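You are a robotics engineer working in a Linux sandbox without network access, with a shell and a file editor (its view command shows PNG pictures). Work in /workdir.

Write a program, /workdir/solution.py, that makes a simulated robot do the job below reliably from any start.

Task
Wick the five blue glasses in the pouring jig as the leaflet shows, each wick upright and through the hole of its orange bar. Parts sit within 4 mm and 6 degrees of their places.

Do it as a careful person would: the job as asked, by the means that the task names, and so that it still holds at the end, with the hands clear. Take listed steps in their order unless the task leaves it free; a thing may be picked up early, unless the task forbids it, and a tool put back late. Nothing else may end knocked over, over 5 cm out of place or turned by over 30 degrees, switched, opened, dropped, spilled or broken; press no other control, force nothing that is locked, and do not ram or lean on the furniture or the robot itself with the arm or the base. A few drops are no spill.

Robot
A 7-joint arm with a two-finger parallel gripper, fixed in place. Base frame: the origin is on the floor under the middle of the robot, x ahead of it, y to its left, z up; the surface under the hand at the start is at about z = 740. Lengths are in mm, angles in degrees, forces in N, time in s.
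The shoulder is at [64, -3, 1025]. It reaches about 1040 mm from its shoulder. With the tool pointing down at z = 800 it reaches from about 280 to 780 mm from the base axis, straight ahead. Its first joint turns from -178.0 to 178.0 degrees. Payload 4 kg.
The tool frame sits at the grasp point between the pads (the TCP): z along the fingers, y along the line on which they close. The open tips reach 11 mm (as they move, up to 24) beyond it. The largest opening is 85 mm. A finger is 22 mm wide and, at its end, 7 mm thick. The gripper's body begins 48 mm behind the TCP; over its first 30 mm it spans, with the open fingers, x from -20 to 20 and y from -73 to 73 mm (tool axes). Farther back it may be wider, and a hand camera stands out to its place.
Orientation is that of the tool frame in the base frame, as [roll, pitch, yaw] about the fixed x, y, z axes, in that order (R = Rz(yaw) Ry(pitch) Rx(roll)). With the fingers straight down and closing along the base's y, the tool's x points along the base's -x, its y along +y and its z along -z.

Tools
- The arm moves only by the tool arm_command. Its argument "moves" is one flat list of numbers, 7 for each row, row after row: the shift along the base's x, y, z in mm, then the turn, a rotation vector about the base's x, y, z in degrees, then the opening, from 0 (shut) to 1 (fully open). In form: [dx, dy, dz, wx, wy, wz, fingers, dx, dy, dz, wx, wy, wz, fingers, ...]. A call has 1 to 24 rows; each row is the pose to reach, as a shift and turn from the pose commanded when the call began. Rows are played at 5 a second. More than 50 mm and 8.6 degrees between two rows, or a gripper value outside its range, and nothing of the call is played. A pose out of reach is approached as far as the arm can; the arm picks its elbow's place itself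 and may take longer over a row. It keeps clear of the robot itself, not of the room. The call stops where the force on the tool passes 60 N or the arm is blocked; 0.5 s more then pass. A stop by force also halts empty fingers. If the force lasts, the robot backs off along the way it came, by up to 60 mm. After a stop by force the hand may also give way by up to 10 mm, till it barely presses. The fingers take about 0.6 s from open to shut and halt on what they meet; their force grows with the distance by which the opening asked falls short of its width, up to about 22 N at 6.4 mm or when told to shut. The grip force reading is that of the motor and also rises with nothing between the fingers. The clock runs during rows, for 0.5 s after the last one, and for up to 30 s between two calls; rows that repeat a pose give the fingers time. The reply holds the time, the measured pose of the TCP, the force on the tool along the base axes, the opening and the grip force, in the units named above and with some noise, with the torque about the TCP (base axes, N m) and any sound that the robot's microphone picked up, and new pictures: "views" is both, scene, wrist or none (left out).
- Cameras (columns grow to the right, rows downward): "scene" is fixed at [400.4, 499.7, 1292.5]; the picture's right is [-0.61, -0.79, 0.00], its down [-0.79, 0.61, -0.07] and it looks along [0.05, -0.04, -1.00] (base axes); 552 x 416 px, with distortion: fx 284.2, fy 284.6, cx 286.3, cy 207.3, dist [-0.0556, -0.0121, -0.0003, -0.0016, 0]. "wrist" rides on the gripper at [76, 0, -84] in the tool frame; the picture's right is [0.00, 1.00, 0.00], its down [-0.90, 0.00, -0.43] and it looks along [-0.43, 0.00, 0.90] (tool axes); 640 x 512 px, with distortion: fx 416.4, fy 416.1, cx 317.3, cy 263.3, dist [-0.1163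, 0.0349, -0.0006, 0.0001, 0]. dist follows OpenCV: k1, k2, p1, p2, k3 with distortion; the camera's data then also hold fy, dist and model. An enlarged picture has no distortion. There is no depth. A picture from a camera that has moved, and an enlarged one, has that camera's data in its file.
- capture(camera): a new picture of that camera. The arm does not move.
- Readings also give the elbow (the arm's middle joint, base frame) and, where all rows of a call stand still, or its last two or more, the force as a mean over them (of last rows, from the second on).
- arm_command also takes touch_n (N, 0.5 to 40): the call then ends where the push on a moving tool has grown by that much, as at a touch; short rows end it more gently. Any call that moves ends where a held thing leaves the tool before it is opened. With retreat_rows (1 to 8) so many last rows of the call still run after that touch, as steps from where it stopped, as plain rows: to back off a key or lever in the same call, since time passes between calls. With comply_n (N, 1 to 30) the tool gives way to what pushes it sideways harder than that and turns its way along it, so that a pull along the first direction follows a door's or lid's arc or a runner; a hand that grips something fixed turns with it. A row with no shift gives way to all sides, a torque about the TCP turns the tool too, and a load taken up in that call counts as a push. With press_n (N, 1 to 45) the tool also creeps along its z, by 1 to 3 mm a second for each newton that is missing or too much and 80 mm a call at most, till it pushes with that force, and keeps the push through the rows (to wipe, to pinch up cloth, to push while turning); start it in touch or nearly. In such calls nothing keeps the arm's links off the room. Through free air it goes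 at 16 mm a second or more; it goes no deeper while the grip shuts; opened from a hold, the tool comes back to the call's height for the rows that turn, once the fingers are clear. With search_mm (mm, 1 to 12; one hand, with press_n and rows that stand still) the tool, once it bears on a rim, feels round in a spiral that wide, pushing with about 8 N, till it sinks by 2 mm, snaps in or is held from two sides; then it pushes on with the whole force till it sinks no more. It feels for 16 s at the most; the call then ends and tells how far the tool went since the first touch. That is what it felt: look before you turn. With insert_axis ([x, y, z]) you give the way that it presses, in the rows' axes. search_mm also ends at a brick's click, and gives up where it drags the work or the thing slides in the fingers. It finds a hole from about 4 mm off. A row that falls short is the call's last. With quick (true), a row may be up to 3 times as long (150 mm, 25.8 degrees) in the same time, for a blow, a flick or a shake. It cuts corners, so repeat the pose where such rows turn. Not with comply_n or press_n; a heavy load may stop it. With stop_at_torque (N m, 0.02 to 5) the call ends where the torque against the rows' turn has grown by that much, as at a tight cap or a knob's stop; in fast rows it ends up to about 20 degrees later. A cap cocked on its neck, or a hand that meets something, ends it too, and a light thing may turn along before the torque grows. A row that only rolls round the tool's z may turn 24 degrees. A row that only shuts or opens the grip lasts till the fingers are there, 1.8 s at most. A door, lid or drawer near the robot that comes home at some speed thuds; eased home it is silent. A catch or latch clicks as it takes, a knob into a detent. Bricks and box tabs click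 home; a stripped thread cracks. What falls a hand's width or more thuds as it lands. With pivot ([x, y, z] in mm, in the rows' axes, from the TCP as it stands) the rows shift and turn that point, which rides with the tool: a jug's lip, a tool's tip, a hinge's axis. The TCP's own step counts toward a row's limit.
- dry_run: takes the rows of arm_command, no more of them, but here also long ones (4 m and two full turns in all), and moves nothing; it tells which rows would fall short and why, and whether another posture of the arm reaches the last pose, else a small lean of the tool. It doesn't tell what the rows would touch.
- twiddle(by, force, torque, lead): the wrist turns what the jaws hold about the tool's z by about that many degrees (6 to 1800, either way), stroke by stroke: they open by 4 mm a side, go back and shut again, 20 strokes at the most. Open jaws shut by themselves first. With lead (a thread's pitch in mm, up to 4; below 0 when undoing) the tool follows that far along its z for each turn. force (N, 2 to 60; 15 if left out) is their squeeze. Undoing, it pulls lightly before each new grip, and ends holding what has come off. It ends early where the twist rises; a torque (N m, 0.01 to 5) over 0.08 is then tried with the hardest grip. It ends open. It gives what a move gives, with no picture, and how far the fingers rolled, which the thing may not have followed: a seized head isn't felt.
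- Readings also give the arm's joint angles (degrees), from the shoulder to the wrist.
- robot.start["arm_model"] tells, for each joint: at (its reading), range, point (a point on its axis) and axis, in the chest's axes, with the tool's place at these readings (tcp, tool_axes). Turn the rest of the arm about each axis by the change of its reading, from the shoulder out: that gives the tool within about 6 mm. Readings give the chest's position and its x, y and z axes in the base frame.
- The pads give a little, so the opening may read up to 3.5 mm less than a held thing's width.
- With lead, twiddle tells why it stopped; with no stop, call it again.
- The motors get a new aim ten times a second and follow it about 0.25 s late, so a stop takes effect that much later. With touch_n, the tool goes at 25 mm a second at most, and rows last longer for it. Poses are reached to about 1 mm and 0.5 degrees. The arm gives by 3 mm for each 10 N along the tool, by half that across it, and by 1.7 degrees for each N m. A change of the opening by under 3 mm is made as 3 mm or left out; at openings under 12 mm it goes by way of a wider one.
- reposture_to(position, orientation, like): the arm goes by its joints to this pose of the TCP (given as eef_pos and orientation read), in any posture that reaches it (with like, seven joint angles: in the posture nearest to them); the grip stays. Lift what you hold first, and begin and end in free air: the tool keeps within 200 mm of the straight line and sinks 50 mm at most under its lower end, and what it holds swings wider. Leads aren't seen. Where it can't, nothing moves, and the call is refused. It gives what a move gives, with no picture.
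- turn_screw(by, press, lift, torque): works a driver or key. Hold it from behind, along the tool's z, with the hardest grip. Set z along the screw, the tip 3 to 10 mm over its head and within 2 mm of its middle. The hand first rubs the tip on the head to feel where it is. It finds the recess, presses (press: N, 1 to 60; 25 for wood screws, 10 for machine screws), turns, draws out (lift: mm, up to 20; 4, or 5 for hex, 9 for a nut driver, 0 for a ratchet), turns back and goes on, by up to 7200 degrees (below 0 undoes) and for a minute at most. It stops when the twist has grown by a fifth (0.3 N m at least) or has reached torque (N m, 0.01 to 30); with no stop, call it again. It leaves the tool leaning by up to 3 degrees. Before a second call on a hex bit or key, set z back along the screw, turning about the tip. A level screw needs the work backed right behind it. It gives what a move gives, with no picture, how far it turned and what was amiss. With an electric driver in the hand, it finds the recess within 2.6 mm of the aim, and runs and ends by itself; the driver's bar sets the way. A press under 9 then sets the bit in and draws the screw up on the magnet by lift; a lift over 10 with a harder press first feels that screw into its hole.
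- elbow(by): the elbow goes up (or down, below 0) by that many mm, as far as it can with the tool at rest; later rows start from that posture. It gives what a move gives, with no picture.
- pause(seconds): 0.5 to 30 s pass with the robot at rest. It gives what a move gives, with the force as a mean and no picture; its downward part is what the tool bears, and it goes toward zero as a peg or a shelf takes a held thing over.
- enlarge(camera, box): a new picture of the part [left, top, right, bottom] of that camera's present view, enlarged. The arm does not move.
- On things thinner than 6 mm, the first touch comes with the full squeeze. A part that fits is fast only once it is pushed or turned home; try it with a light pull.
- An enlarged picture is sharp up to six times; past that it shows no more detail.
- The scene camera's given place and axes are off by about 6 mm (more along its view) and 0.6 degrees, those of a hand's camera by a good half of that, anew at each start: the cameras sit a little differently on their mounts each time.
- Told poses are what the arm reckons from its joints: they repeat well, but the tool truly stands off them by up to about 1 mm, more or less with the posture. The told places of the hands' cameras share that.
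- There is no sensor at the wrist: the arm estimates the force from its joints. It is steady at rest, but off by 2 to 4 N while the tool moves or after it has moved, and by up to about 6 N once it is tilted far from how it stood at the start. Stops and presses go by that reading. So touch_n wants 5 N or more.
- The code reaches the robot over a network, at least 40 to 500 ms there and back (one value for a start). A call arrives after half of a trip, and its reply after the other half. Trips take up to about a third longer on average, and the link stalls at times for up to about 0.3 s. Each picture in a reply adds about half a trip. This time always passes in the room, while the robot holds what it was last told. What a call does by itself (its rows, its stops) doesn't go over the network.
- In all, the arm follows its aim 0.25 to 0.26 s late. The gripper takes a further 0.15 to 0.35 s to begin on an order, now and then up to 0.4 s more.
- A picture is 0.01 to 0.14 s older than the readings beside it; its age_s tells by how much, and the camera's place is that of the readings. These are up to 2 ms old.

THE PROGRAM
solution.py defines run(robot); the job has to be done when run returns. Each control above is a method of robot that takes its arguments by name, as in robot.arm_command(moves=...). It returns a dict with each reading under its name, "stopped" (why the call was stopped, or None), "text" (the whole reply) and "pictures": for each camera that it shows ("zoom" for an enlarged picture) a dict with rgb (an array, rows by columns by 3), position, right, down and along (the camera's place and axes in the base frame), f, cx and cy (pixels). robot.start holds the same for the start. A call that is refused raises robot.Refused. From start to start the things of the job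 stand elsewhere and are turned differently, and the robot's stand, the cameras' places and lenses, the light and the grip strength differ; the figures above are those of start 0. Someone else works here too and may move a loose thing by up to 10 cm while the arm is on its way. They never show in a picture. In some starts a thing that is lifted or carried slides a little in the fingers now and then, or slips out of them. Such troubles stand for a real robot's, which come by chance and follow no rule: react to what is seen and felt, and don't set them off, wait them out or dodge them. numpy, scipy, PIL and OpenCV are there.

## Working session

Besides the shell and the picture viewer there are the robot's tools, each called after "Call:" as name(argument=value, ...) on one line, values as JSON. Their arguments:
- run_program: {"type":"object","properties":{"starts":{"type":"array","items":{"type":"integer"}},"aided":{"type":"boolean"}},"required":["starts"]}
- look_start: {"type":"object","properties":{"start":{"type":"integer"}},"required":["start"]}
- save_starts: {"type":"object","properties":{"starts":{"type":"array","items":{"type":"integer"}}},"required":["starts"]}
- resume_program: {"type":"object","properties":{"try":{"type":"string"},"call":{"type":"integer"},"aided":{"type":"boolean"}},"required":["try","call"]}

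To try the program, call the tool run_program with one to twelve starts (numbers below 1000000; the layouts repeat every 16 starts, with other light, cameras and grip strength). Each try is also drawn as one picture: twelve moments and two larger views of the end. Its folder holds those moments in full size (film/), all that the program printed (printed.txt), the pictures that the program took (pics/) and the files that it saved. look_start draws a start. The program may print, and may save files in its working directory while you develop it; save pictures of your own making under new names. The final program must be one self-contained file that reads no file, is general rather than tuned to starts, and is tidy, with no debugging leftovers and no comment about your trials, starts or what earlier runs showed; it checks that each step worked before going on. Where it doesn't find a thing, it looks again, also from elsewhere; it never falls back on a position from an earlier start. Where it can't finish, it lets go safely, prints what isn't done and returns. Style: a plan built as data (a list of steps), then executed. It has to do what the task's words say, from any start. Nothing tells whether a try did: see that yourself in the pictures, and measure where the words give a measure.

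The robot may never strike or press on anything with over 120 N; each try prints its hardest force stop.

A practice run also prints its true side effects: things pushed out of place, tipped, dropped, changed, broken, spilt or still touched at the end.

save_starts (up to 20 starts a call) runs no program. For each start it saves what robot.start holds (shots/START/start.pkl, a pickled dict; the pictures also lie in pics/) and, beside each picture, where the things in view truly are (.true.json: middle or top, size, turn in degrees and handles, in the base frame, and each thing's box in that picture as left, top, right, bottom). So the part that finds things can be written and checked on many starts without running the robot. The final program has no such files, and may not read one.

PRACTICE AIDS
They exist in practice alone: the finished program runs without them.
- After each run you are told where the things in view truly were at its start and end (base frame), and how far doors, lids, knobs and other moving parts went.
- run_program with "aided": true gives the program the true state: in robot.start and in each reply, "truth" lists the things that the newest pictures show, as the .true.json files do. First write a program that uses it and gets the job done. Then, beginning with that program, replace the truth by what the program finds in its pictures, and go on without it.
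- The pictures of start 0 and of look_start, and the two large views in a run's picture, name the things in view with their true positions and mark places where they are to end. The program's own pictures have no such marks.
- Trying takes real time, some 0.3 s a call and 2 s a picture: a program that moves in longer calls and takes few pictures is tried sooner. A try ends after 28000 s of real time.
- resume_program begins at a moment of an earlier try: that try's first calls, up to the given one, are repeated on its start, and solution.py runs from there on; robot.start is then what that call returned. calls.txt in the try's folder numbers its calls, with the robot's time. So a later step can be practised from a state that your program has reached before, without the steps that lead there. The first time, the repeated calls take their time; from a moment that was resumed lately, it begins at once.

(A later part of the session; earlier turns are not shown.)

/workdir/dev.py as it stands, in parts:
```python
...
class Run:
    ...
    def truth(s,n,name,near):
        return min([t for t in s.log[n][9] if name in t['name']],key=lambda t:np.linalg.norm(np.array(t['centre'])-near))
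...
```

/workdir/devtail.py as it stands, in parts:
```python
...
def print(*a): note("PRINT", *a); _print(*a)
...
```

Call:
run_program(starts=[240,241,242,243,244,245,246,247], aided=true)

```text
start 240: the program ran to its end; ended at 1141 s after 536 calls; force stops 0; side effects: none; picture: runs/016_start240/film.png
truly, at the start (base frame, mm): blue flower glass middle [264.0, 460.0, 770.0], turned -159.0 degrees; long wick middle [623.0, 86.0, 794.0], turned -45.0 degrees; centring bar middle [329.0, 612.0, 747.0], turned 145.0 degrees; blue flower glass middle [146.0, 546.0, 770.0], turned -148.0 degrees; long wick middle [653.0, 116.0, 794.0], turned -45.0 degrees; centring bar middle [284.0, 366.0, 747.0], turned 162.0 degrees; blue flower glass middle [224.0, 705.0, 770.0], turned -52.0 degrees; long wick middle [682.0, 145.0, 794.0], turned -45.0 degrees; centring bar middle [526.0, 166.0, 747.0], turned 113.0 degrees; blue flower glass middle [219.0, 592.0, 770.0], turned 70.0 degrees; long wick middle [712.0, 175.0, 794.0], turned -45.0 degrees; centring bar middle [461.0, 320.0, 747.0], turned 29.0 degrees; blue flower glass middle [369.0, 716.0, 770.0], turned 21.0 degrees; long wick middle [742.0, 205.0, 794.0], turned -45.0 degrees; centring bar middle [744.0, 89.0, 747.0], turned 85.0 degrees; wicking leaflet middle [597.0, 468.0, 883.0], turned -51.0 degrees
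truly, at the end (base frame, mm): blue flower glass middle [597.0, 272.0, 776.0], turned 45.0 degrees; long wick middle [598.0, 273.0, 803.0], turned -109.0 degrees; centring bar middle [491.0, 378.0, 807.0], turned 135.0 degrees; blue flower glass middle [545.0, 324.0, 776.0], turned 0.0 degrees; long wick middle [544.0, 326.0, 803.0], turned 15.0 degrees; centring bar middle [597.0, 273.0, 807.0], turned -45.0 degrees; blue flower glass middle [438.0, 431.0, 776.0], turned -180.0 degrees; long wick middle [492.0, 378.0, 803.0], turned 30.0 degrees; centring bar middle [545.0, 326.0, 807.0], turned 135.0 degrees; blue flower glass middle [491.0, 378.0, 776.0], turned 45.0 degrees; long wick middle [438.0, 431.0, 803.0], turned -75.0 degrees; centring bar middle [385.0, 485.0, 807.0], turned -45.0 degrees; blue flower glass middle [386.0, 484.0, 776.0], turned -133.0 degrees; long wick middle [385.0, 485.0, 803.0], turned 116.0 degrees; centring bar middle [437.0, 431.0, 807.0], turned 135.0 degrees; wicking leaflet middle [597.0, 468.0, 883.0], turned -51.0 degrees
glass at seat 5: the fingers did not close on the glass
wick at seat 5: the held thing left the tool (injected)
wick at seat 5: the wick does not sit in its place
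bar at seat 4: the held thing left the tool (injected)
Done.

start 241: the program ran to its end; ended at 873 s after 468 calls; force stops 0; side effects: none; picture: runs/016_start241/film.png
truly, at the start (base frame, mm): blue flower glass middle [284.0, 291.0, 770.0], turned -30.0 degrees; long wick middle [729.0, -91.0, 794.0], turned -45.0 degrees; centring bar middle [284.0, 397.0, 747.0], turned -133.0 degrees; blue flower glass middle [361.0, 351.0, 770.0], turned 37.0 degrees; long wick middle [759.0, -61.0, 794.0], turned -45.0 degrees; centring bar middle [468.0, 509.0, 747.0], turned -77.0 degrees; blue flower glass middle [466.0, 234.0, 770.0], turned 124.0 degrees; long wick middle [788.0, -32.0, 794.0], turned -45.0 degrees; centring bar middle [448.0, 133.0, 747.0], turned -56.0 degrees; blue flower glass middle [422.0, 401.0, 770.0], turned 49.0 degrees; long wick middle [818.0, -2.0, 794.0], turned -45.0 degrees; centring bar middle [583.0, 95.0, 747.0], turned 23.0 degrees; blue flower glass middle [332.0, 448.0, 770.0], turned -11.0 degrees; long wick middle [848.0, 28.0, 794.0], turned -45.0 degrees; centring bar middle [663.0, 30.0, 747.0], turned 46.0 degrees; matchbox middle [56.0, 424.0, 758.0], turned -45.0 degrees
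truly, at the end (base frame, mm): blue flower glass middle [704.0, 96.0, 776.0], turned -135.0 degrees; long wick middle [704.0, 97.0, 803.0], turned -108.0 degrees; centring bar middle [597.0, 201.0, 807.0], turned 135.0 degrees; blue flower glass middle [651.0, 150.0, 776.0], turned 46.0 degrees; long wick middle [651.0, 149.0, 803.0], turned -132.0 degrees; centring bar middle [650.0, 149.0, 807.0], turned -45.0 degrees; blue flower glass middle [544.0, 255.0, 776.0], turned -135.0 degrees; long wick middle [597.0, 202.0, 803.0], turned 48.0 degrees; centring bar middle [704.0, 96.0, 807.0], turned 135.0 degrees; blue flower glass middle [598.0, 201.0, 776.0], turned -135.0 degrees; long wick middle [545.0, 255.0, 803.0], turned 52.0 degrees; centring bar middle [491.0, 308.0, 807.0], turned 135.0 degrees; blue flower glass middle [491.0, 308.0, 776.0], turned 0.0 degrees; long wick middle [492.0, 308.0, 803.0], turned 48.0 degrees; centring bar middle [545.0, 255.0, 807.0], turned 135.0 degrees; wicking leaflet middle [707.0, 285.0, 883.0], turned -52.0 degrees
glass at seat 1: the held thing left the tool (injected)
wick at seat 5: the held thing left the tool (injected)
bar at seat 1: the held thing left the tool (injected)
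Done.

start 242: the program ran to its end; ended at 462 s after 232 calls; force stops 0; side effects: none; picture: runs/016_start242/film.png
truly, at the start (base frame, mm): blue flower glass middle [289.0, 524.0, 770.0], turned -12.0 degrees; long wick middle [623.0, 86.0, 794.0], turned -45.0 degrees; centring bar middle [283.0, 421.0, 747.0], turned 44.0 degrees; blue flower glass middle [312.0, 752.0, 770.0], turned 178.0 degrees; long wick middle [653.0, 116.0, 794.0], turned -45.0 degrees; centring bar middle [437.0, 287.0, 747.0], turned 173.0 degrees; blue flower glass middle [339.0, 653.0, 770.0], turned 5.0 degrees; long wick middle [682.0, 145.0, 794.0], turned -45.0 degrees; centring bar middle [518.0, 181.0, 747.0], turned -20.0 degrees; blue flower glass middle [243.0, 688.0, 770.0], turned -103.0 degrees; long wick middle [712.0, 175.0, 794.0], turned -45.0 degrees; centring bar middle [558.0, 45.0, 747.0], turned -125.0 degrees; blue flower glass middle [168.0, 505.0, 770.0], turned 60.0 degrees; long wick middle [742.0, 205.0, 794.0], turned -45.0 degrees; centring bar middle [724.0, 258.0, 747.0], turned 121.0 degrees; matchbox middle [-50.0, 601.0, 758.0], turned -45.0 degrees
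truly, at the end (base frame, mm): blue flower glass middle [544.0, 326.0, 776.0], turned 0.0 degrees; long wick middle [623.0, 86.0, 794.0], turned -45.0 degrees; centring bar middle [283.0, 421.0, 747.0], turned 44.0 degrees; blue flower glass middle [400.0, 561.0, 761.0], turned 58.0 degrees; long wick middle [653.0, 116.0, 794.0], turned -45.0 degrees; centring bar middle [437.0, 287.0, 747.0], turned 173.0 degrees; blue flower glass middle [492.0, 378.0, 776.0], turned 0.0 degrees; long wick middle [682.0, 145.0, 794.0], turned -45.0 degrees; centring bar middle [518.0, 181.0, 747.0], turned -20.0 degrees; blue flower glass middle [438.0, 432.0, 776.0], turned 90.0 degrees; long wick middle [712.0, 175.0, 794.0], turned -45.0 degrees; centring bar middle [558.0, 45.0, 747.0], turned -125.0 degrees; blue flower glass middle [599.0, 272.0, 776.0], turned 45.0 degrees; long wick middle [742.0, 205.0, 794.0], turned -45.0 degrees; centring bar middle [724.0, 258.0, 747.0], turned 121.0 degrees; wicking leaflet middle [594.0, 493.0, 883.0], turned -47.0 degrees
glass at seat 3: the fingers did not close on the glass
glass at seat 1: the held thing left the tool (injected)
glass at seat 1: no part for this step is within reach
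glass at seat 1: no part for this step is within reach
glass at seat 1: no part for this step is within reach
glass at seat 1: no part for this step is within reach
Not done: glass at seat 1; wick at seat 5; wick at seat 4; wick at seat 3; wick at seat 2; wick at seat 1; bar at seat 5; bar at seat 4; bar at seat 3; bar at seat 2; bar at seat 1; look over seat 1; look over seat 2; look over seat 3; look over seat 4; look over seat 5; take the hand away

start 243: the program ran to its end; ended at 1394 s after 720 calls; force stops 0; side effects: none; picture: runs/016_start243/film.png
truly, at the start (base frame, mm): blue flower glass middle [532.0, 108.0, 770.0], turned -117.0 degrees; long wick middle [729.0, -20.0, 794.0], turned -45.0 degrees; centring bar middle [316.0, 492.0, 747.0], turned 18.0 degrees; blue flower glass middle [205.0, 485.0, 770.0], turned -133.0 degrees; long wick middle [759.0, 9.0, 794.0], turned -45.0 degrees; centring bar middle [654.0, 23.0, 747.0], turned 156.0 degrees; blue flower glass middle [395.0, 605.0, 770.0], turned -165.0 degrees; long wick middle [788.0, 39.0, 794.0], turned -45.0 degrees; centring bar middle [482.0, 248.0, 747.0], turned 9.0 degrees; blue flower glass middle [352.0, 287.0, 770.0], turned -25.0 degrees; long wick middle [818.0, 69.0, 794.0], turned -45.0 degrees; centring bar middle [835.0, 189.0, 747.0], turned 159.0 degrees; blue flower glass middle [412.0, 364.0, 770.0], turned 8.0 degrees; long wick middle [848.0, 99.0, 794.0], turned -45.0 degrees; centring bar middle [724.0, 101.0, 747.0], turned -80.0 degrees; wicking leaflet middle [671.0, 411.0, 883.0], turned -48.0 degrees
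truly, at the end (base frame, mm): blue flower glass middle [651.0, 219.0, 776.0], turned -135.0 degrees; long wick middle [703.0, 166.0, 803.0], turned -29.0 degrees; centring bar middle [704.0, 167.0, 807.0], turned -45.0 degrees; blue flower glass middle [598.0, 272.0, 776.0], turned -135.0 degrees; long wick middle [651.0, 219.0, 803.0], turned -135.0 degrees; centring bar middle [597.0, 272.0, 807.0], turned -45.0 degrees; blue flower glass middle [491.0, 378.0, 776.0], turned 45.0 degrees; long wick middle [598.0, 272.0, 803.0], turned -117.0 degrees; centring bar middle [651.0, 219.0, 807.0], turned 135.0 degrees; blue flower glass middle [703.0, 165.0, 776.0], turned 45.0 degrees; long wick middle [545.0, 326.0, 803.0], turned 23.0 degrees; centring bar middle [562.0, 47.0, 747.0], turned -108.0 degrees; blue flower glass middle [545.0, 326.0, 776.0], turned -45.0 degrees; long wick middle [491.0, 378.0, 803.0], turned -131.0 degrees; centring bar middle [545.0, 325.0, 807.0], turned -45.0 degrees; wicking leaflet middle [671.0, 411.0, 883.0], turned -48.0 degrees
glass at seat 4: the held thing left the tool (injected)
wick at seat 1: the held thing left the tool (injected)
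wick at seat 1: stopped in row 5: the held thing left the tool; the commanded pose is now the measured one
bar at seat 1: the held thing left the tool (injected)
bar at seat 1: stopped in row 4: the held thing left the tool; the commanded pose is now the measured one
bar at seat 1: the bar is not where it was seen
bar at seat 1: the bar is not where it was seen
bar at seat 1: the bar is not where it was seen
Not done: bar at seat 1; look over seat 1; look over seat 2; look over seat 3; look over seat 4; look over seat 5; take the hand away

start 244: the program ran to its end; ended at 1525 s after 676 calls; force stops 0; side effects: none; picture: runs/016_start244/film.png
truly, at the start (base frame, mm): blue flower glass middle [238.0, 547.0, 770.0], turned 61.0 degrees; long wick middle [588.0, 50.0, 794.0], turned -45.0 degrees; centring bar middle [202.0, 345.0, 747.0], turned -101.0 degrees; blue flower glass middle [328.0, 588.0, 770.0], turned 111.0 degrees; long wick middle [617.0, 80.0, 794.0], turned -45.0 degrees; centring bar middle [493.0, 117.0, 747.0], turned 131.0 degrees; blue flower glass middle [294.0, 389.0, 770.0], turned -3.0 degrees; long wick middle [647.0, 110.0, 794.0], turned -45.0 degrees; centring bar middle [562.0, 155.0, 747.0], turned 50.0 degrees; blue flower glass middle [117.0, 489.0, 770.0], turned 36.0 degrees; long wick middle [677.0, 139.0, 794.0], turned -45.0 degrees; centring bar middle [643.0, 188.0, 747.0], turned 177.0 degrees; blue flower glass middle [263.0, 631.0, 770.0], turned -140.0 degrees; long wick middle [706.0, 169.0, 794.0], turned -45.0 degrees; centring bar middle [361.0, 301.0, 747.0], turned -1.0 degrees; wicking leaflet middle [566.0, 453.0, 883.0], turned -45.0 degrees
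truly, at the end (base frame, mm): blue flower glass middle [455.0, 344.0, 776.0], turned 44.0 degrees; long wick middle [562.0, 237.0, 803.0], turned -45.0 degrees; centring bar middle [562.0, 238.0, 807.0], turned 135.0 degrees; blue flower glass middle [349.0, 450.0, 776.0], turned 135.0 degrees; long wick middle [508.0, 290.0, 803.0], turned -105.0 degrees; centring bar middle [456.0, 343.0, 807.0], turned 135.0 degrees; blue flower glass middle [562.0, 238.0, 776.0], turned -135.0 degrees; long wick middle [455.0, 343.0, 803.0], turned -147.0 degrees; centring bar middle [509.0, 290.0, 807.0], turned 135.0 degrees; blue flower glass middle [508.0, 290.0, 776.0], turned 0.0 degrees; long wick middle [390.0, 383.0, 801.0], turned 12.0 degrees; centring bar middle [643.0, 188.0, 747.0], turned 177.0 degrees; blue flower glass middle [403.0, 396.0, 776.0], turned -135.0 degrees; long wick middle [350.0, 449.0, 803.0], turned 102.0 degrees; centring bar middle [315.0, 260.0, 747.0], turned 103.0 degrees; wicking leaflet middle [566.0, 453.0, 883.0], turned -45.0 degrees
glass at seat 2: the held thing left the tool (injected)
wick at seat 1: the held thing left the tool (injected)
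wick at seat 1: stopped in row 17: the held thing left the tool; the commanded pose is now the measured one
bar at seat 2: the held thing left the tool (injected)
bar at seat 2: the bar does not sit in its place
wick at seat 2: the wick does not sit in its place
wick at seat 2: no part for this step is within reach
wick at seat 2: no part for this step is within reach
wick at seat 2: no part for this step is within reach
wick at seat 2: no part for this step is within reach
Not done: wick at seat 2; wick at seat 1; bar at seat 5; bar at seat 4; bar at seat 3; bar at seat 2; bar at seat 1; look over seat 1; look over seat 2; look over seat 3; look over seat 4; look over seat 5; take the hand away

start 245: the program ran to its end; ended at 1138 s after 555 calls; force stops 0; side effects: none; picture: runs/016_start245/film.png
truly, at the start (base frame, mm): blue flower glass middle [482.0, 98.0, 770.0], turned -131.0 degrees; long wick middle [501.0, -430.0, 794.0], turned -90.0 degrees; centring bar middle [509.0, 26.0, 747.0], turned -78.0 degrees; blue flower glass middle [564.0, 248.0, 770.0], turned 5.0 degrees; long wick middle [543.0, -430.0, 794.0], turned -90.0 degrees; centring bar middle [530.0, -57.0, 747.0], turned 148.0 degrees; blue flower glass middle [614.0, 166.0, 770.0], turned 36.0 degrees; long wick middle [585.0, -430.0, 794.0], turned -90.0 degrees; centring bar middle [524.0, -173.0, 747.0], turned 156.0 degrees; blue flower glass middle [726.0, 110.0, 770.0], turned -84.0 degrees; long wick middle [627.0, -430.0, 794.0], turned -90.0 degrees; centring bar middle [441.0, -200.0, 747.0], turned 126.0 degrees; blue flower glass middle [777.0, 200.0, 770.0], turned -54.0 degrees; long wick middle [669.0, -430.0, 794.0], turned -90.0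 degrees; centring bar middle [497.0, -340.0, 747.0], turned 133.0 degrees; matchbox middle [390.0, 410.0, 758.0], turned -90.0 degrees
truly, at the end (base frame, mm): blue flower glass middle [615.0, -281.0, 776.0], turned 180.0 degrees; long wick middle [615.0, -280.0, 803.0], turned -134.0 degrees; centring bar middle [614.0, 19.0, 807.0], turned 90.0 degrees; blue flower glass middle [613.0, -132.0, 776.0], turned -178.0 degrees; long wick middle [615.0, -205.0, 803.0], turned -30.0 degrees; centring bar middle [615.0, -130.0, 807.0], turned 90.0 degrees; blue flower glass middle [615.0, -205.0, 776.0], turned 45.0 degrees; long wick middle [614.0, -130.0, 803.0], turned -30.0 degrees; centring bar middle [614.0, -55.0, 807.0], turned -90.0 degrees; blue flower glass middle [614.0, -53.0, 776.0], turned 45.0 degrees; long wick middle [615.0, -55.0, 803.0], turned 157.0 degrees; centring bar middle [615.0, -281.0, 807.0], turned 90.0 degrees; blue flower glass middle [615.0, 20.0, 776.0], turned -135.0 degrees; long wick middle [615.0, 20.0, 803.0], turned -169.0 degrees; centring bar middle [614.0, -206.0, 807.0], turned 91.0 degrees; wicking leaflet middle [745.0, -157.0, 883.0], turned -90.0 degrees
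glass at seat 3: the held thing left the tool (injected)
glass at seat 2: the glass is not where it was seen
wick at seat 2: the held thing left the tool (injected)
bar at seat 3: the held thing left the tool (injected)
Done.

start 246: the program ran to its end; ended at 1154 s after 560 calls; force stops 0; side effects: none; picture: runs/016_start246/film.png
truly, at the start (base frame, mm): blue flower glass middle [323.0, 568.0, 770.0], turned -111.0 degrees; long wick middle [694.0, -56.0, 794.0], turned -45.0 degrees; centring bar middle [402.0, 314.0, 747.0], turned -137.0 degrees; blue flower glass middle [219.0, 448.0, 770.0], turned -128.0 degrees; long wick middle [723.0, -26.0, 794.0], turned -45.0 degrees; centring bar middle [508.0, 181.0, 747.0], turned -8.0 degrees; blue flower glass middle [291.0, 351.0, 770.0], turned 63.0 degrees; long wick middle [753.0, 4.0, 794.0], turned -45.0 degrees; centring bar middle [583.0, 74.0, 747.0], turned -95.0 degrees; blue flower glass middle [351.0, 459.0, 770.0], turned 121.0 degrees; long wick middle [783.0, 33.0, 794.0], turned -45.0 degrees; centring bar middle [360.0, 241.0, 747.0], turned 99.0 degrees; blue flower glass middle [438.0, 541.0, 770.0], turned -96.0 degrees; long wick middle [812.0, 63.0, 794.0], turned -45.0 degrees; centring bar middle [751.0, -104.0, 747.0], turned 157.0 degrees; wicking leaflet middle [647.0, 346.0, 883.0], turned -42.0 degrees
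truly, at the end (base frame, mm): blue flower glass middle [509.0, 289.0, 776.0], turned 90.0 degrees; long wick middle [668.0, 131.0, 803.0], turned 45.0 degrees; centring bar middle [601.0, -21.0, 747.0], turned -158.0 degrees; blue flower glass middle [614.0, 183.0, 776.0], turned -135.0 degrees; long wick middle [615.0, 184.0, 803.0], turned -30.0 degrees; centring bar middle [508.0, 181.0, 747.0], turned -8.0 degrees; blue flower glass middle [668.0, 131.0, 776.0], turned 45.0 degrees; long wick middle [798.0, -24.0, 747.0], turned -154.0 degrees; centring bar middle [583.0, 74.0, 747.0], turned -95.0 degrees; blue flower glass middle [563.0, 237.0, 776.0], turned 135.0 degrees; long wick middle [562.0, 237.0, 803.0], turned -147.0 degrees; centring bar middle [360.0, 241.0, 747.0], turned 99.0 degrees; blue flower glass middle [457.0, 343.0, 776.0], turned 45.0 degrees; long wick middle [509.0, 290.0, 803.0], turned 38.0 degrees; centring bar middle [751.0, -104.0, 747.0], turned 157.0 degrees; wicking leaflet middle [647.0, 346.0, 883.0], turned -42.0 degrees
glass at seat 2: the held thing left the tool (injected)
glass at seat 2: the glass does not sit in its place
wick at seat 5: the held thing left the tool (injected)
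wick at seat 3: stopped in row 7: the held thing left the tool; the commanded pose is now the measured one
wick at seat 3: the wick is not in the hand
wick at seat 1: no part for this step is within reach
wick at seat 1: no part for this step is within reach
wick at seat 1: no part for this step is within reach
wick at seat 1: no part for this step is within reach
wick at seat 1: no part for this step is within reach
Not done: wick at seat 1; bar at seat 5; bar at seat 4; bar at seat 3; bar at seat 2; bar at seat 1; look over seat 1; look over seat 2; look over seat 3; look over seat 4; look over seat 5; take the hand away

start 247: the program ran to its end; ended at 697 s after 337 calls; force stops 0; side effects: none; picture: runs/016_start247/film.png
truly, at the start (base frame, mm): blue flower glass middle [164.0, 540.0, 770.0], turned -105.0 degrees; long wick middle [658.0, 121.0, 794.0], turned -45.0 degrees; centring bar middle [372.0, 412.0, 747.0], turned -6.0 degrees; blue flower glass middle [286.0, 597.0, 770.0], turned -141.0 degrees; long wick middle [688.0, 151.0, 794.0], turned -45.0 degrees; centring bar middle [583.0, 201.0, 747.0], turned -161.0 degrees; blue flower glass middle [152.0, 661.0, 770.0], turned -137.0 degrees; long wick middle [718.0, 181.0, 794.0], turned -45.0 degrees; centring bar middle [306.0, 511.0, 747.0], turned -22.0 degrees; blue flower glass middle [323.0, 668.0, 770.0], turned 117.0 degrees; long wick middle [747.0, 210.0, 794.0], turned -45.0 degrees; centring bar middle [506.0, 299.0, 747.0], turned -26.0 degrees; blue flower glass middle [401.0, 769.0, 770.0], turned 168.0 degrees; long wick middle [777.0, 240.0, 794.0], turned -45.0 degrees; centring bar middle [709.0, 76.0, 747.0], turned 150.0 degrees; wicking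 leaflet middle [577.0, 539.0, 883.0], turned -45.0 degrees
truly, at the end (base frame, mm): centring bar middle [372.0, 412.0, 747.0], turned -6.0 degrees; blue flower glass middle [580.0, 360.0, 776.0], turned 90.0 degrees; long wick middle [581.0, 361.0, 803.0], turned -179.0 degrees; blue flower glass middle [527.0, 414.0, 776.0], turned -180.0 degrees; long wick middle [526.0, 414.0, 803.0], turned -78.0 degrees; centring bar middle [306.0, 511.0, 747.0], turned -22.0 degrees; blue flower glass middle [473.0, 467.0, 776.0], turned 180.0 degrees; long wick middle [474.0, 466.0, 803.0], turned -78.0 degrees; centring bar middle [506.0, 299.0, 747.0], turned -26.0 degrees; blue flower glass middle [420.0, 519.0, 776.0], turned 136.0 degrees; long wick middle [827.0, 265.0, 748.0], turned -64.0 degrees; centring bar middle [709.0, 76.0, 747.0], turned 150.0 degrees; wicking leaflet middle [577.0, 539.0, 883.0], turned -45.0 degrees; sealed scent vial middle [42.0, 707.0, 771.0], turned -45.0 degrees; matchbox middle [-14.0, 636.0, 758.0], turned -45.0 degrees
glass at seat 5: the glass is not where it was seen
wick at seat 3: stopped in row 10: the held thing left the tool; the commanded pose is now the measured one
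wick at seat 1: the wick is not in the hand
wick at seat 1: out of reach, approached as far as the arm can: row 2 (row 2: the arm would meet the robot's body; short by 25.0 mm and 0.0 degrees)
wick at seat 1: out of reach, approached as far as the arm can: row 1 (row 1: the arm would meet the robot's body; short by 12.0 mm and 0.0 degrees)
wick at seat 1: out of reach, approached as far as the arm can: row 1 (row 1: the arm would meet the robot's body; short by 9.0 mm and 0.0 degrees)
wick at seat 1: out of reach, approached as far as the arm can: row 1 (row 1: the arm would meet the robot's body; short by 16.0 mm and 0.0 degrees)
while giving up: out of reach, approached as far as the arm can: row 1 (row 1: the arm would meet the robot's body; short by 20.0 mm and 0.0 degrees)
Not done: wick at seat 1; bar at seat 5; bar at seat 4; bar at seat 3; bar at seat 2; bar at seat 1; look over seat 1; look over seat 2; look over seat 3; look over seat 4; look over seat 5; take the hand away
```

```bash
cd /workdir && python rep.py 016 | grep -v "no part for this\|mount" | cut -c1-170
```

```text
== 016_start240
   #22 t66 PRINT glass at seat 5: the fingers did not close on the glass
   #146 held wick [ 0.7  0.8 -0.4  0.  -0.  -0. ] 0.75  err [-0.5  0.8 -0.2] tilt 0.3/0 dyaw -0.0
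   #147 t316 INJECT wick carry [150.0, -0.0, 94.0]
   #147 t316 PRINT wick at seat 5: the held thing left the tool (injected)
   #171 t357 inspect wick [11.4 -0.9 0.0|0.0 -0.0 45.0] 0.64 [0.1 -2.3 0.0|-0.6 -0.1 0.0] 0.84
   #175 t365 inspect wick [-11.1 -0.1 -0.0|0.0 -0.0 44.9] 0.62 [-0.4 -0.4 0.0|1.3 -0.3 -0.0] 0.84
   #175 t365 PRINT wick at seat 5: the wick does not sit in its place
   #206 t504 HUNT wick 0 4 [608.9 207.6 740.0|0.0 0.0 164.5] 0.54
   #221 t543 EXAMINE wick 5 [608.8 207.7 740.0|0.0 0.0 90.9] 0.86
   #236 t575 put wick [463.0 221.9 739.6|-0.2 0.4 45.2] -3.42
   #262 held wick [-0.4 -1.  -0.4 -0.   0.   0. ] 0.71  err [ 0.2 -0.5 -0.5] tilt 0.3/0 dyaw -0.0
   #387 t865 INJECT bar lift [175.0, -126.0, 69.0]
   #387 t865 PRINT bar at seat 4: the held thing left the tool (injected)
   #397 t882 HUNT bar 174.57 4 [526.0 170.2 740.0|-0.0 0.0 24.0] 0.81
   #412 t909 EXAMINE bar 5 [526.1 170.0 740.0|0.0 0.0 23.9] 0.99
   #489 held bar [ 0.5  1.3  1.2  9.7 -0.4 -0.3] 0.69  err [ 0.2 -0.4  0.3] tilt 9.8/0 dyaw -0.1
   #536 t1141 PRINT Done.
   #536 t1141 real time 1152.02 cpu 209.52
== 016_start241
   #105 t217 INJECT glass lift [-362.0, -14.0, 69.0]
   #105 t217 PRINT glass at seat 1: the held thing left the tool (injected)
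   #115 t232 HUNT glass -361.72 4 [332.7 451.8 740.0|0.0 0.0 49.9] 0.57
   #130 t262 EXAMINE glass 5 [333.6 449.8 740.0|0.0 0.0 -84.1] 0.48
   #175 t339 INJECT wick lift [300.0, -115.0, 74.0]
   #175 t339 PRINT wick at seat 5: the held thing left the tool (injected)
   #184 t350 HUNT wick 299.60 4 [729.1 -90.1 745.7|0.0 0.0 130.7] 0.83
   #197 t384 EXAMINE wick 4 [729.8 -90.4 745.7|0.0 0.0 176.5] 0.89
   #228 held wick [ 0.6  0.3  0.2 -0.  -0.  -0.1] 0.75  err [1.1 1.  0.8] tilt 0.1/0 dyaw -0.0
   #428 t819 INJECT bar lower [-150.0, -0.0, 81.0]
   #428 t819 PRINT bar at seat 1: the held thing left the tool (injected)
   #468 t873 PRINT Done.
   #468 t873 real time 924.43 cpu 137.64
== 016_start242
   #28 held glass [ 2.5  1.9 -1.3  1.5 -2.5  2.1] 0.94  err [-0.2 -1.1 -0.1] tilt 3.0/4 dyaw 0.2
   #63 t144 PRINT glass at seat 3: the fingers did not close on the glass
   #128 t267 INJECT glass carry [-227.0, 45.0, 74.0]
   #128 t267 PRINT glass at seat 1: the held thing left the tool (injected)
   #138 t284 HUNT glass -227.66 4 [382.2 581.4 759.5|84.0 0.0 41.2] 0.61
   #153 t312 EXAMINE glass 5 [381.4 580.6 759.5|84.0 0.0 41.2] 0.72
   #232 t461 PRINT Not done: glass at seat 1; wick at seat 5; wick at seat 4; wick at seat 3; wick at seat 2; wick at seat 1; bar at seat 5; bar at seat 4; bar at seat 3;
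   #232 t461 real time 496.09 cpu 82.89
== 016_start243
   #52 t131 INJECT glass lift [69.0, -162.0, 71.0]
   #52 t131 PRINT glass at seat 4: the held thing left the tool (injected)
   #62 t147 HUNT glass 69.27 4 [531.3 108.1 740.0|0.0 0.0 169.3] 0.48
   #77 t174 EXAMINE glass 5 [531.2 109.8 740.0|0.0 0.0 38.7] 0.41
   #266 t535 INJECT wick carry [85.0, -161.0, 86.0]
   #266 t535 PRINT wick at seat 1: the held thing left the tool (injected)
   #276 t550 HUNT wick 85.31 4 [539.8 91.0 762.4|100.0 0.0 -135.1] 0.45
   #292 t585 EXAMINE wick 5 [541.2 88.6 749.9|95.0 0.0 -135.2] 0.61
   #321 t641 STOP stopped in row 5: the held thing left the tool; the commanded pose is now the measured one
   #321 t641 PRINT wick at seat 1: stopped in row 5: the held thing left the tool; the commanded pose is now the measured one
   #331 t658 HUNT wick 90.54 4 [535.3 87.1 749.9|95.0 0.0 -137.0] 0.52
   #347 t691 EXAMINE wick 5 [537.7 84.5 749.9|95.0 0.0 -137.1] 0.60
   #381 t763 put wick [529.9 120.9 738.7|-0.1 0.2 15.1] -4.32
   #399 t793 EXAMINE wick 5 [530.2 121.1 740.0|0.0 0.0 104.5] 0.84
   #408 held wick [ 0.2  0.1  0.   0.  -0.  -0. ] 0.72  err [ 0.3 -0.1 -0.1] tilt 0.2/0 dyaw 0.0
   #498 held bar [ 0.  -0.9 -2.7 -6.3 -0.  -0.2] 0.96  err [-0.2  0.9 -1. ] tilt 6.0/6 dyaw 0.2
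   #517 t1025 INJECT bar carry [180.0, -130.0, 73.0]
   #517 t1025 PRINT bar at seat 1: the held thing left the tool (injected)
   #527 t1040 HUNT bar 179.84 4 [596.6 67.8 755.0|180.0 0.0 53.4] 0.72
   #540 t1062 EXAMINE bar 4 [596.8 67.9 755.0|-180.0 -0.0 53.4] 0.93
   #574 t1136 put bar [591.0 64.4 752.0|-89.9 -0.1 -157.5] -2.97
   #589 t1161 EXAMINE bar 4 [591.6 63.9 752.0|-90.0 -0.0 -157.5] 0.95
   #613 t1209 EXAMINE bar 4 [593.4 56.3 740.0|-0.0 -0.0 -22.6] 0.98
   #623 t1228 STOP stopped in row 4: the held thing left the tool; the commanded pose is now the measured one
   #623 t1228 PRINT bar at seat 1: stopped in row 4: the held thing left the tool; the commanded pose is now the measured one
   #634 t1246 HUNT bar 69.26 4 None 0.00
   #660 t1289 sight bar [561.1 44.7 740.0|0.0 0.0 162.1] 0.45
   #660 t1289 PRINT bar at seat 1: the bar is not where it was seen
   #689 t1339 sight bar [561.1 44.7 740.0|0.0 0.0 162.1] 0.44
   #689 t1339 PRINT bar at seat 1: the bar is not where it was seen
   #718 t1387 sight bar [561.1 44.3 740.0|0.0 0.0 162.0] 0.44
   #718 t1387 PRINT bar at seat 1: the bar is not where it was seen
   #720 t1394 PRINT Not done: bar at seat 1; look over seat 1; look over seat 2; look over seat 3; look over seat 4; look over seat 5; take the hand away
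   #720 t1394 real time 1286.87 cpu 199.42
== 016_start244
   #49 held glass [-0.   0.   0.1  0.  -0.  -0.5] 0.91  err [-1.7 -1.9  0.2] tilt 0.0/3 dyaw 1.4
   #57 t139 inspect glass [1.9 2.2 0.0|0.0 -0.0 43.1] 0.99 [0.4 0.8 7.0|0.7 0.4 0.0] 0.59
   #57 t139 ADJUST glass 3
   #97 t220 INJECT glass lift [-339.0, 68.0, 70.0]
   #97 t220 PRINT glass at seat 2: the held thing left the tool (injected)
   #107 t238 HUNT glass -338.87 4 [261.5 633.0 740.0|0.0 0.0 23.3] 0.54
   #122 t269 EXAMINE glass 5 [262.2 634.1 740.0|0.0 0.0 -15.4] 0.41
   #269 held wick [  6.1  -3.9 -18.3  -0.7   0.   -0.1] 0.55  err [  2.9  -5.7 -18.1] tilt 0.9/0 dyaw 0.0
   #270 t577 SOUND {'heard': 'thud'}
   #270 t577 INJECT wick carry [41.0, -115.0, 109.0]
   #270 t577 PRINT wick at seat 1: the held thing left the tool (injected)
   #279 t592 HUNT wick 40.24 4 [420.7 199.9 752.9|95.0 0.0 102.4] 0.55
   #294 t629 EXAMINE wick 5 [421.2 199.2 749.9|95.0 0.0 102.8] 0.59
   #310 t679 put wick [381.4 206.0 750.3|94.9 0.2 67.7] -2.53
   #328 t712 EXAMINE wick 5 [379.3 207.0 749.9|95.0 0.0 67.7] 0.60
   #350 t758 STOP stopped in row 17: the held thing left the tool; the commanded pose is now the measured one
   #350 t758 PRINT wick at seat 1: stopped in row 17: the held thing left the tool; the commanded pose is now the measured one
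   #360 t774 HUNT wick 89.82 4 [420.2 190.7 749.9|95.0 0.0 -35.1] 0.54
   #375 t810 EXAMINE wick 5 [422.3 191.9 749.9|95.0 0.0 -35.3] 0.59
   #407 t881 put wick [462.6 151.6 750.3|95.0 -0.1 -134.8] -2.51
   #425 t916 EXAMINE wick 5 [463.0 153.0 749.9|95.0 0.0 -134.2] 0.64
   #434 t945 put wick [427.0 187.7 739.6|-0.3 0.1 179.7] -3.50
   #452 t978 EXAMINE wick 5 [426.7 187.3 740.0|0.0 0.0 83.2] 0.83
   #509 held bar [-0.3  0.2 -0.4  0.   0.  -0. ] 0.79  err [-0.1  0.3 -1.8] tilt 0.2/0 dyaw 0.0
   #529 held bar [-0.   0.1 -0.2 -0.  -0.   0. ] 0.79  err [-0.6  0.4 -1.5] tilt 0.4/0 dyaw 0.2
   #547 t1181 INJECT bar carry [-74.0, -1.0, 129.0]
   #547 t1181 PRINT bar at seat 2: the held thing left the tool (injected)
   #572 t1226 inspect bar [7.7 -2.5 -0.0|-0.0 0.0 -34.0] 0.14 [1.9 -1.1 -46.0|-0.0 0.9 -90.0] 0.84
   #576 t1234 inspect bar [7.1 2.8 0.0|0.0 0.0 70.0] 0.00 [2.3 2.0 -46.0|-0.2 -1.7 -90.0] 0.50
   #576 t1234 PRINT bar at seat 2: the bar does not sit in its place
   #588 t1262 inspect wick [-3.4 7.1 -0.0|0.0 -0.0 45.2] 0.54 [1.7 1.5 -0.0|-0.2 1.5 -0.0] 0.84
   #592 t1270 inspect wick [-1.1 6.8 -0.0|-0.0 0.0 43.6] 0.60 [-2.2 2.1 -0.0|-0.2 -1.8 0.0] 0.53
   #592 t1270 PRINT wick at seat 2: the wick does not sit in its place
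   #623 t1393 HUNT wick 0 4 [405.5 402.9 759.7|30.4 0.0 -39.8] 0.80
   #639 t1430 EXAMINE wick 5 [406.0 402.6 758.3|30.7 0.0 -39.8] 0.85
   #676 t1524 PRINT Not done: wick at seat 2; wick at seat 1; bar at seat 5; bar at seat 4; bar at seat 3; bar at seat 2; bar at seat 1; look over seat 1; look over seat 
   #676 t1524 real time 1360.98 cpu 255.65
== 016_start245
   #66 t158 INJECT glass carry [0.0, 1.0, 76.0]
   #66 t158 PRINT glass at seat 3: the held thing left the tool (injected)
   #88 t205 sight glass [714.8 121.9 740.0|0.0 0.0 20.0] 0.00
   #88 t205 PRINT glass at seat 2: the glass is not where it was seen
   #118 held glass [-1.3  1.   0.1  1.5  2.7  1.8] 0.94  err [ 0.  -1.2 -0.6] tilt 3.3/2 dyaw 0.5
   #156 held wick [ 0.5 -0.4 -0.2 -0.  -0.   0. ] 0.79  err [ 0.1 -0.2 -0. ] tilt 0.3/0 dyaw -0.0
   #220 t470 INJECT wick carry [-67.0, -6.0, 93.0]
   #220 t470 PRINT wick at seat 2: the held thing left the tool (injected)
   #229 t485 HUNT wick -67.15 4 [584.7 -101.0 760.7|0.0 0.0 144.6] 0.88
   #244 t518 EXAMINE wick 5 [585.0 -101.3 760.0|0.0 0.0 85.4] 0.86
   #265 t576 put wick [534.9 109.1 740.1|0.4 0.1 30.0] -2.87
   #291 held wick [-0.   0.2  0.   0.   0.  -0. ] 0.7  err [-0.3  0.9 -0.2] tilt 0.5/0 dyaw -0.0
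   #368 t776 sight bar [508.8 25.9 740.0|0.0 -0.0 12.4] 0.78
   #376 t794 INJECT bar carry [-35.0, -21.0, 139.0]
   #376 t794 PRINT bar at seat 3: the held thing left the tool (injected)
   #386 t810 HUNT bar -34.66 4 [485.3 -23.9 755.0|-180.0 0.0 -33.0] 0.78
   #401 t836 EXAMINE bar 5 [485.9 -24.2 755.0|180.0 0.0 -33.1] 0.96
   #474 t992 put bar [484.5 -17.6 751.5|-89.9 -0.0 -0.1] -3.47
   #491 t1018 EXAMINE bar 5 [484.4 -17.5 752.0|-90.0 -0.0 0.1] 1.00
   #501 t1049 put bar [485.7 -10.3 740.2|0.1 0.2 -180.0] -2.87
   #518 t1075 EXAMINE bar 5 [485.4 -10.9 740.0|-0.0 -0.0 179.7] 1.00
   #521 t1081 sight bar [485.4 -10.7 740.0|0.0 -0.0 -0.3] 0.79
   #555 t1138 PRINT Done.
   #555 t1138 real time 1086.27 cpu 149.56
== 016_start246
   #31 t85 put bar [601.0 -21.8 738.7|-0.0 -0.1 112.3] -4.30
   #53 t128 inspect glass [-0.3 -0.7 0.0|0.0 -0.0 86.4] 0.99 [-1.3 -2.6 7.0|-1.1 -1.0 0.0] 0.72
   #53 t128 ADJUST glass 4
   #119 t250 INJECT glass carry [-75.0, 0.0, 76.0]
   #119 t250 PRINT glass at seat 2: the held thing left the tool (injected)
   #140 t286 inspect glass [2.1 -0.1 -0.0|-0.0 -0.0 68.6] 0.22 [-0.1 -0.5 7.0|-1.5 0.1 -0.0] 0.66
   #144 t294 inspect glass [-6.6 8.5 -0.0|0.0 -0.0 83.3] 0.18 [-0.2 -1.1 7.0|-0.7 -0.3 0.0] 0.66
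   #144 t294 PRINT glass at seat 2: the glass does not sit in its place
   #173 t422 HUNT glass 0 4 [460.5 320.2 761.2|6.8 0.0 37.3] 0.48
   #189 t458 EXAMINE glass 5 [463.1 311.8 764.0|3.5 0.0 141.9] 0.55
   #192 t468 sight glass [467.3 313.9 764.0|-0.0 -0.0 4.4] 0.76
   #198 held glass [ 3.1  0.9 -4.8  0.5 -1.4 -0.4] 0.93  err [-0.5 -0.1 -1. ] tilt 1.2/0 dyaw -0.1
   #205 t496 put glass [317.9 332.5 739.6|-0.0 -0.0 0.2] -3.43
   #272 t618 INJECT wick lower [150.0, -1.0, 55.0]
   #272 t618 PRINT wick at seat 5: the held thing left the tool (injected)
   #323 t714 STOP stopped in row 7: the held thing left the tool; the commanded pose is now the measured one
   #323 t714 PRINT wick at seat 3: stopped in row 7: the held thing left the tool; the commanded pose is now the measured one
   #332 t726 HUNT wick 300.71 4 [752.4 2.7 746.1|12.1 0.0 165.5] 0.56
   #348 t762 EXAMINE wick 5 [752.6 2.6 744.6|6.9 0.0 -161.4] 0.54
   #376 t820 PRINT wick at seat 3: the wick is not in the hand
   #385 t832 HUNT wick 299.50 4 [755.0 0.7 754.8|98.7 0.0 59.3] 0.66
   #398 t864 EXAMINE wick 4 [754.2 1.5 754.2|97.7 0.0 59.2] 0.75
   #560 t1154 PRINT Not done: wick at seat 1; bar at seat 5; bar at seat 4; bar at seat 3; bar at seat 2; bar at seat 1; look over seat 1; look over seat 2; look over sea
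   #560 t1154 real time 1108.09 cpu 219.20
== 016_start247
   #33 t113 sight glass [171.0 533.6 740.0|0.0 0.0 15.0] 0.00
   #33 t113 PRINT glass at seat 5: the glass is not where it was seen
   #58 held glass [ 0.1 -0.2 -0.1  0.   0.  -2.6] 0.83  err [ 0.2 -0.3  0.3] tilt 0.1/0 dyaw -0.1
   #136 t332 sight glass [402.1 770.0 740.0|-0.0 0.0 33.2] 0.78
   #163 held wick [ 0.1  0.3 -0.1  0.   0.   0. ] 0.77  err [ 0.6 -0.4 -0.4] tilt 0.4/0 dyaw -0.0
   #170 t399 put wick [632.9 308.1 755.3|-0.1 0.1 -119.9] 2.13
   #203 t459 STOP stopped in row 10: the held thing left the tool; the commanded pose is now the measured one
   #203 t459 PRINT wick at seat 3: stopped in row 10: the held thing left the tool; the commanded pose is now the measured one
   #213 t473 HUNT wick 299.75 4 [717.5 180.1 746.7|0.0 0.0 -146.9] 0.90
   #228 t506 EXAMINE wick 5 [717.8 180.4 744.7|0.0 0.0 -154.4] 0.88
   #299 t631 PRINT wick at seat 1: the wick is not in the hand
   #309 t647 HUNT wick 299.47 4 [785.5 243.5 754.0|96.7 0.0 117.0] 0.62
   #324 t676 EXAMINE wick 5 [782.8 242.1 755.1|98.4 0.0 117.1] 0.73
   #328 t688 PRINT wick at seat 1: out of reach, approached as far as the arm can: row 2 (row 2: the arm would meet the robot's body; short by 25.0 mm and 0.0 degrees)
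   #330 t690 PRINT wick at seat 1: out of reach, approached as far as the arm can: row 1 (row 1: the arm would meet the robot's body; short by 12.0 mm and 0.0 degrees)
   #332 t692 PRINT wick at seat 1: out of reach, approached as far as the arm can: row 1 (row 1: the arm would meet the robot's body; short by 9.0 mm and 0.0 degrees)
   #336 t696 PRINT wick at seat 1: out of reach, approached as far as the arm can: row 1 (row 1: the arm would meet the robot's body; short by 16.0 mm and 0.0 degrees)
   #337 t696 PRINT while giving up: out of reach, approached as far as the arm can: row 1 (row 1: the arm would meet the robot's body; short by 20.0 mm and 0.0 degrees)
   #337 t696 PRINT Not done: wick at seat 1; bar at seat 5; bar at seat 4; bar at seat 3; bar at seat 2; bar at seat 1; look over seat 1; look over seat 2; look over seat
   #337 t696 real time 747.07 cpu 155.47
```

```bash
cd /workdir && cat > seg.py <<'E'
import sys,json,glob,numpy as np
d=glob.glob(f'/workdir/runs/{sys.argv[1]}*')[0]; a,b=int(sys.argv[2]),int(sys.argv[3]); name=sys.argv[4] if len(sys.argv)>4 else None
N={}
for l in open(d+'/notes.txt'):
    if l.startswith('#'): N.setdefault(int(l.split()[0][1:]),[]).append(l.rstrip()[:150])
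last=None
for r in map(json.loads,open(d+'/truth.log')):
    if a<=r[0]<=b:
        if r[3] is not None and r[1]=='arm_command': print(r[0],r[2],r[3],r[4],'w',r[5],'F',r[6],[round(q) for q in r[7]] if len(sys.argv)>5 else '')
        if name and r[9]:
            T=[(np.round(t['centre']).astype(int).tolist(),t['tilt']) for t in r[9] if name in t['name']]
            T=[t for t in T if t[0][2] not in (803,807,776) or t[1]>1]
            if T!=last: print('      truth',T); last=T
        for l in N.get(r[0],[]): print('    ',l)
E
python seg.py 016_start246 316 324 wick; python seg.py 016_start246 346 348 wick;python seg.py 016_start246 368 380 wick; echo; python seg.py 016_start247 292 303 wick; python seg.py 016_start247 324 337 wick j
```

```text
      truth [([753, 4, 794], 0), ([783, 33, 794], 0), ([812, 63, 794], 0), ([647, 346, 883], 0)]
     #316 t698 inspect wick [-0.6 -0.0 -0.0|-0.0 0.0 45.2] 0.90 [1.8 0.3 -0.0|0.0 1.5 0.0] 0.91
317 704.3 [752.3, 2.8, 900.2] [179.6, -9.9, 43.5] w 21.8 F [0.5, 0.3, -0.4] 
     #319 t704 sight wick [752.9 2.8 744.1|-0.0 -0.0 -0.0] 0.96
320 706.3 [752.3, 2.8, 900.1] [179.6, -9.9, 44.5] w 21.8 F [0.7, 0.5, -0.5] 
321 709.8 [752.6, 1.9, 829.7] [179.7, -9.8, 44.5] w 21.8 F [-1.0, 0.1, -0.6] 
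322 712.1 [752.5, 3.2, 829.9] [179.7, -9.9, 44.9] w 2.3 F [0.0, -0.7, -0.3] 
     #322 t712 grip wick [752.5 3.2 829.9|179.7 -9.9 44.9] 2.30
323 713.9 [753.2, 2.7, 900.3] [179.7, -9.9, 44.9] w 0.0 F [0.3, 1.4, -1.9] 
     #323 t714 STOP stopped in row 7: the held thing left the tool; the commanded pose is now the measured one
     #323 t714 PRINT wick at seat 3: stopped in row 7: the held thing left the tool; the commanded pose is now the measured one
324 715.2 [753.2, 2.7, 900.2] [179.7, -9.9, 44.9] w 0.0 F [0.0, 0.6, -1.4] 
346 762.3 [722.1, -21.9, 981.6] [179.9, 0.0, -44.9] w 85.0 F [0.5, -0.1, -2.9] 
      truth [([753, 4, 794], 0), ([783, 33, 794], 0), ([812, 63, 794], 0), ([647, 346, 883], 0)]
     #348 t762 EXAMINE wick 5 [752.6 2.6 744.6|6.9 0.0 -161.4] 0.54
      truth [([753, 4, 794], 0), ([783, 33, 794], 0), ([812, 63, 794], 0), ([647, 346, 883], 0)]
     #368 t802 inspect wick [-0.2 -0.8 0.0|-0.0 0.0 44.9] 0.88 [-2.5 -0.7 0.0|-0.0 -2.1 0.0] 0.91
369 805.0 [618.4, 179.4, 917.8] [-179.9, -11.9, -45.1] w 85.0 F [-0.2, -1.3, -1.2] 
     #371 t805 inspect wick [-0.2 -0.1 0.0|-0.0 0.0 44.9] 0.89 [-2.3 -0.2 -0.0|-0.1 -1.9 0.0] 0.97
372 810.5 [748.5, 12.2, 899.9] [173.1, -8.2, 34.4] w 21.4 F [0.5, -1.3, -0.2] 
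373 811.6 [748.5, 12.3, 899.9] [173.2, -8.2, 34.4] w 21.4 F [0.6, -1.2, -0.2] 
374 815.1 [749.1, 12.3, 830.2] [173.2, -8.2, 34.4] w 21.4 F [0.4, 0.3, 1.0] 
375 817.4 [749.1, 12.4, 830.2] [173.2, -8.2, 34.4] w 2.3 F [0.3, 0.2, 1.0] 
     #375 t817 grip wick [749.1 12.4 830.2|173.2 -8.2 34.4] 2.30
376 820.1 [748.8, 12.5, 899.8] [173.2, -8.2, 34.4] w 0.8 F [0.2, -0.2, -2.1] 
     #376 t820 PRINT wick at seat 3: the wick is not in the hand
377 821.4 [748.8, 12.6, 899.9] [173.2, -8.2, 34.4] w 0.8 F [0.2, -0.2, -2.1] 
378 824.2 [631.5, 66.4, 1061.4] [179.8, -25.1, 44.8] w 85.0 F [-0.1, 0.0, -1.2] 
      truth [([798, -24, 747], 97), ([783, 33, 794], 0), ([812, 63, 794], 0), ([647, 346, 883], 0)]
380 827.1 [602.7, -60.6, 1061.3] [179.8, -25.1, 44.8] w 85.0 F [1.1, 1.3, -0.9] 

      truth [([777, 240, 794], 0), ([577, 539, 883], 0)]
     #292 t617 inspect wick [0.3 -0.7 0.0|0.0 -0.0 45.0] 0.89 [-1.4 -0.6 0.0|0.1 -1.2 -0.0] 0.97
293 621.8 [777.9, 240.0, 900.0] [-179.9, 20.1, -123.1] w 22.1 F [0.0, 1.3, 1.1] 
     #295 t622 sight wick [777.3 240.4 744.0|-0.0 -0.0 -6.9] 0.96
296 623.3 [777.6, 240.5, 900.4] [-179.9, 20.2, -127.1] w 22.1 F [-0.3, -0.5, 0.4] 
297 626.7 [777.6, 240.6, 830.1] [-179.9, 20.2, -127.0] w 22.1 F [-1.6, 1.2, 0.6] 
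298 628.7 [777.5, 240.5, 830.2] [-179.9, 20.2, -127.1] w 2.4 F [-1.6, 1.1, 0.7] 
     #298 t629 grip wick [777.5 240.5 830.2|-179.9 20.2 -127.1] 2.40
299 631.3 [777.3, 240.6, 900.1] [-179.9, 20.2, -127.1] w 0.8 F [-1.4, -0.3, -0.6] 
     #299 t631 PRINT wick at seat 1: the wick is not in the hand
300 632.5 [777.2, 240.6, 899.9] [-179.9, 20.1, -127.1] w 0.8 F [-1.4, -0.3, -0.6] 
301 637.1 [632.3, 229.6, 973.6] [180.0, -12.7, -1.4] w 85.1 F [-0.6, 0.5, 1.7] 
302 639.9 [597.5, 245.0, 1061.6] [-179.9, -24.9, 44.7] w 85.1 F [-0.5, 1.3, 0.5] 
      truth [([827, 265, 748], 97), ([577, 539, 883], 0)]
      truth [([827, 265, 748], 97), ([577, 539, 883], 0)]
     #324 t676 EXAMINE wick 5 [782.8 242.1 755.1|98.4 0.0 117.1] 0.73
325 683.2 [280.0, 562.4, 971.2] [-180.0, -7.4, -18.9] w 85.1 F [0.0, 0.4, 1.9] [97, 56, 71, 56, -45, 92, -64]
326 686.5 [279.3, 562.3, 1061.1] [-180.0, -25.0, 44.7] w 85.1 F [-1.7, 0.2, 2.1] [111, 35, 66, 78, -31, 61, -3]
328 687.6 [304.7, 538.2, 1060.9] [-179.9, -25.1, 44.7] w 85.1 F [-0.2, 1.6, 1.9] [111, 35, 70, 82, -34, 61, 3]
     #328 t688 PRINT wick at seat 1: out of reach, approached as far as the arm can: row 2 (row 2: the arm would meet the robot's body; short by 25.0 mm an
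329 688.8 [304.6, 538.2, 1060.8] [-179.8, -25.0, 44.7] w 85.1 F [-1.0, -0.1, 1.2] [111, 35, 70, 82, -34, 61, 3]
330 689.7 [299.9, 541.6, 1061.1] [-179.8, -25.0, 44.7] w 85.1 F [-1.1, -0.4, 1.5] [111, 35, 70, 81, -34, 61, 3]
     #330 t690 PRINT wick at seat 1: out of reach, approached as far as the arm can: row 1 (row 1: the arm would meet the robot's body; short by 12.0 mm an
331 690.8 [300.1, 541.4, 1061.0] [-179.8, -25.0, 44.7] w 85.1 F [-1.0, -0.4, 1.5] [111, 35, 70, 81, -34, 61, 3]
332 691.7 [295.9, 545.0, 1060.8] [-179.9, -25.0, 44.8] w 85.1 F [-0.7, -0.2, 0.1] [111, 35, 70, 81, -34, 61, 2]
     #332 t692 PRINT wick at seat 1: out of reach, approached as far as the arm can: row 1 (row 1: the arm would meet the robot's body; short by 9.0 mm and
333 692.9 [296.1, 545.0, 1061.0] [-179.8, -25.0, 44.7] w 85.1 F [-0.6, -0.1, 0.2] [111, 35, 70, 81, -34, 61, 2]
334 694.7 [279.8, 562.5, 1061.4] [-179.7, -25.0, 45.1] w 85.1 F [-0.6, -1.1, 2.2] [111, 36, 67, 78, -32, 62, -2]
336 695.7 [282.6, 559.6, 1061.9] [-179.7, -25.0, 45.1] w 85.1 F [-1.2, 0.3, 1.5] [111, 35, 67, 79, -32, 62, -1]
     #336 t696 PRINT wick at seat 1: out of reach, approached as far as the arm can: row 1 (row 1: the arm would meet the robot's body; short by 16.0 mm an
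337 696.5 [282.6, 559.6, 1061.9] [-179.7, -25.1, 45.1] w 85.1 F [-1.2, 0.5, 1.7] [111, 35, 67, 79, -32, 62, -1]
     #337 t696 PRINT while giving up: out of reach, approached as far as the arm can: row 1 (row 1: the arm would meet the robot's body; short by 20.0 mm a
     #337 t696 PRINT Not done: wick at seat 1; bar at seat 5; bar at seat 4; bar at seat 3; bar at seat 2; bar at seat 1; look over seat 1; look over seat 
     #337 t696 real time 747.07 cpu 155.47
```

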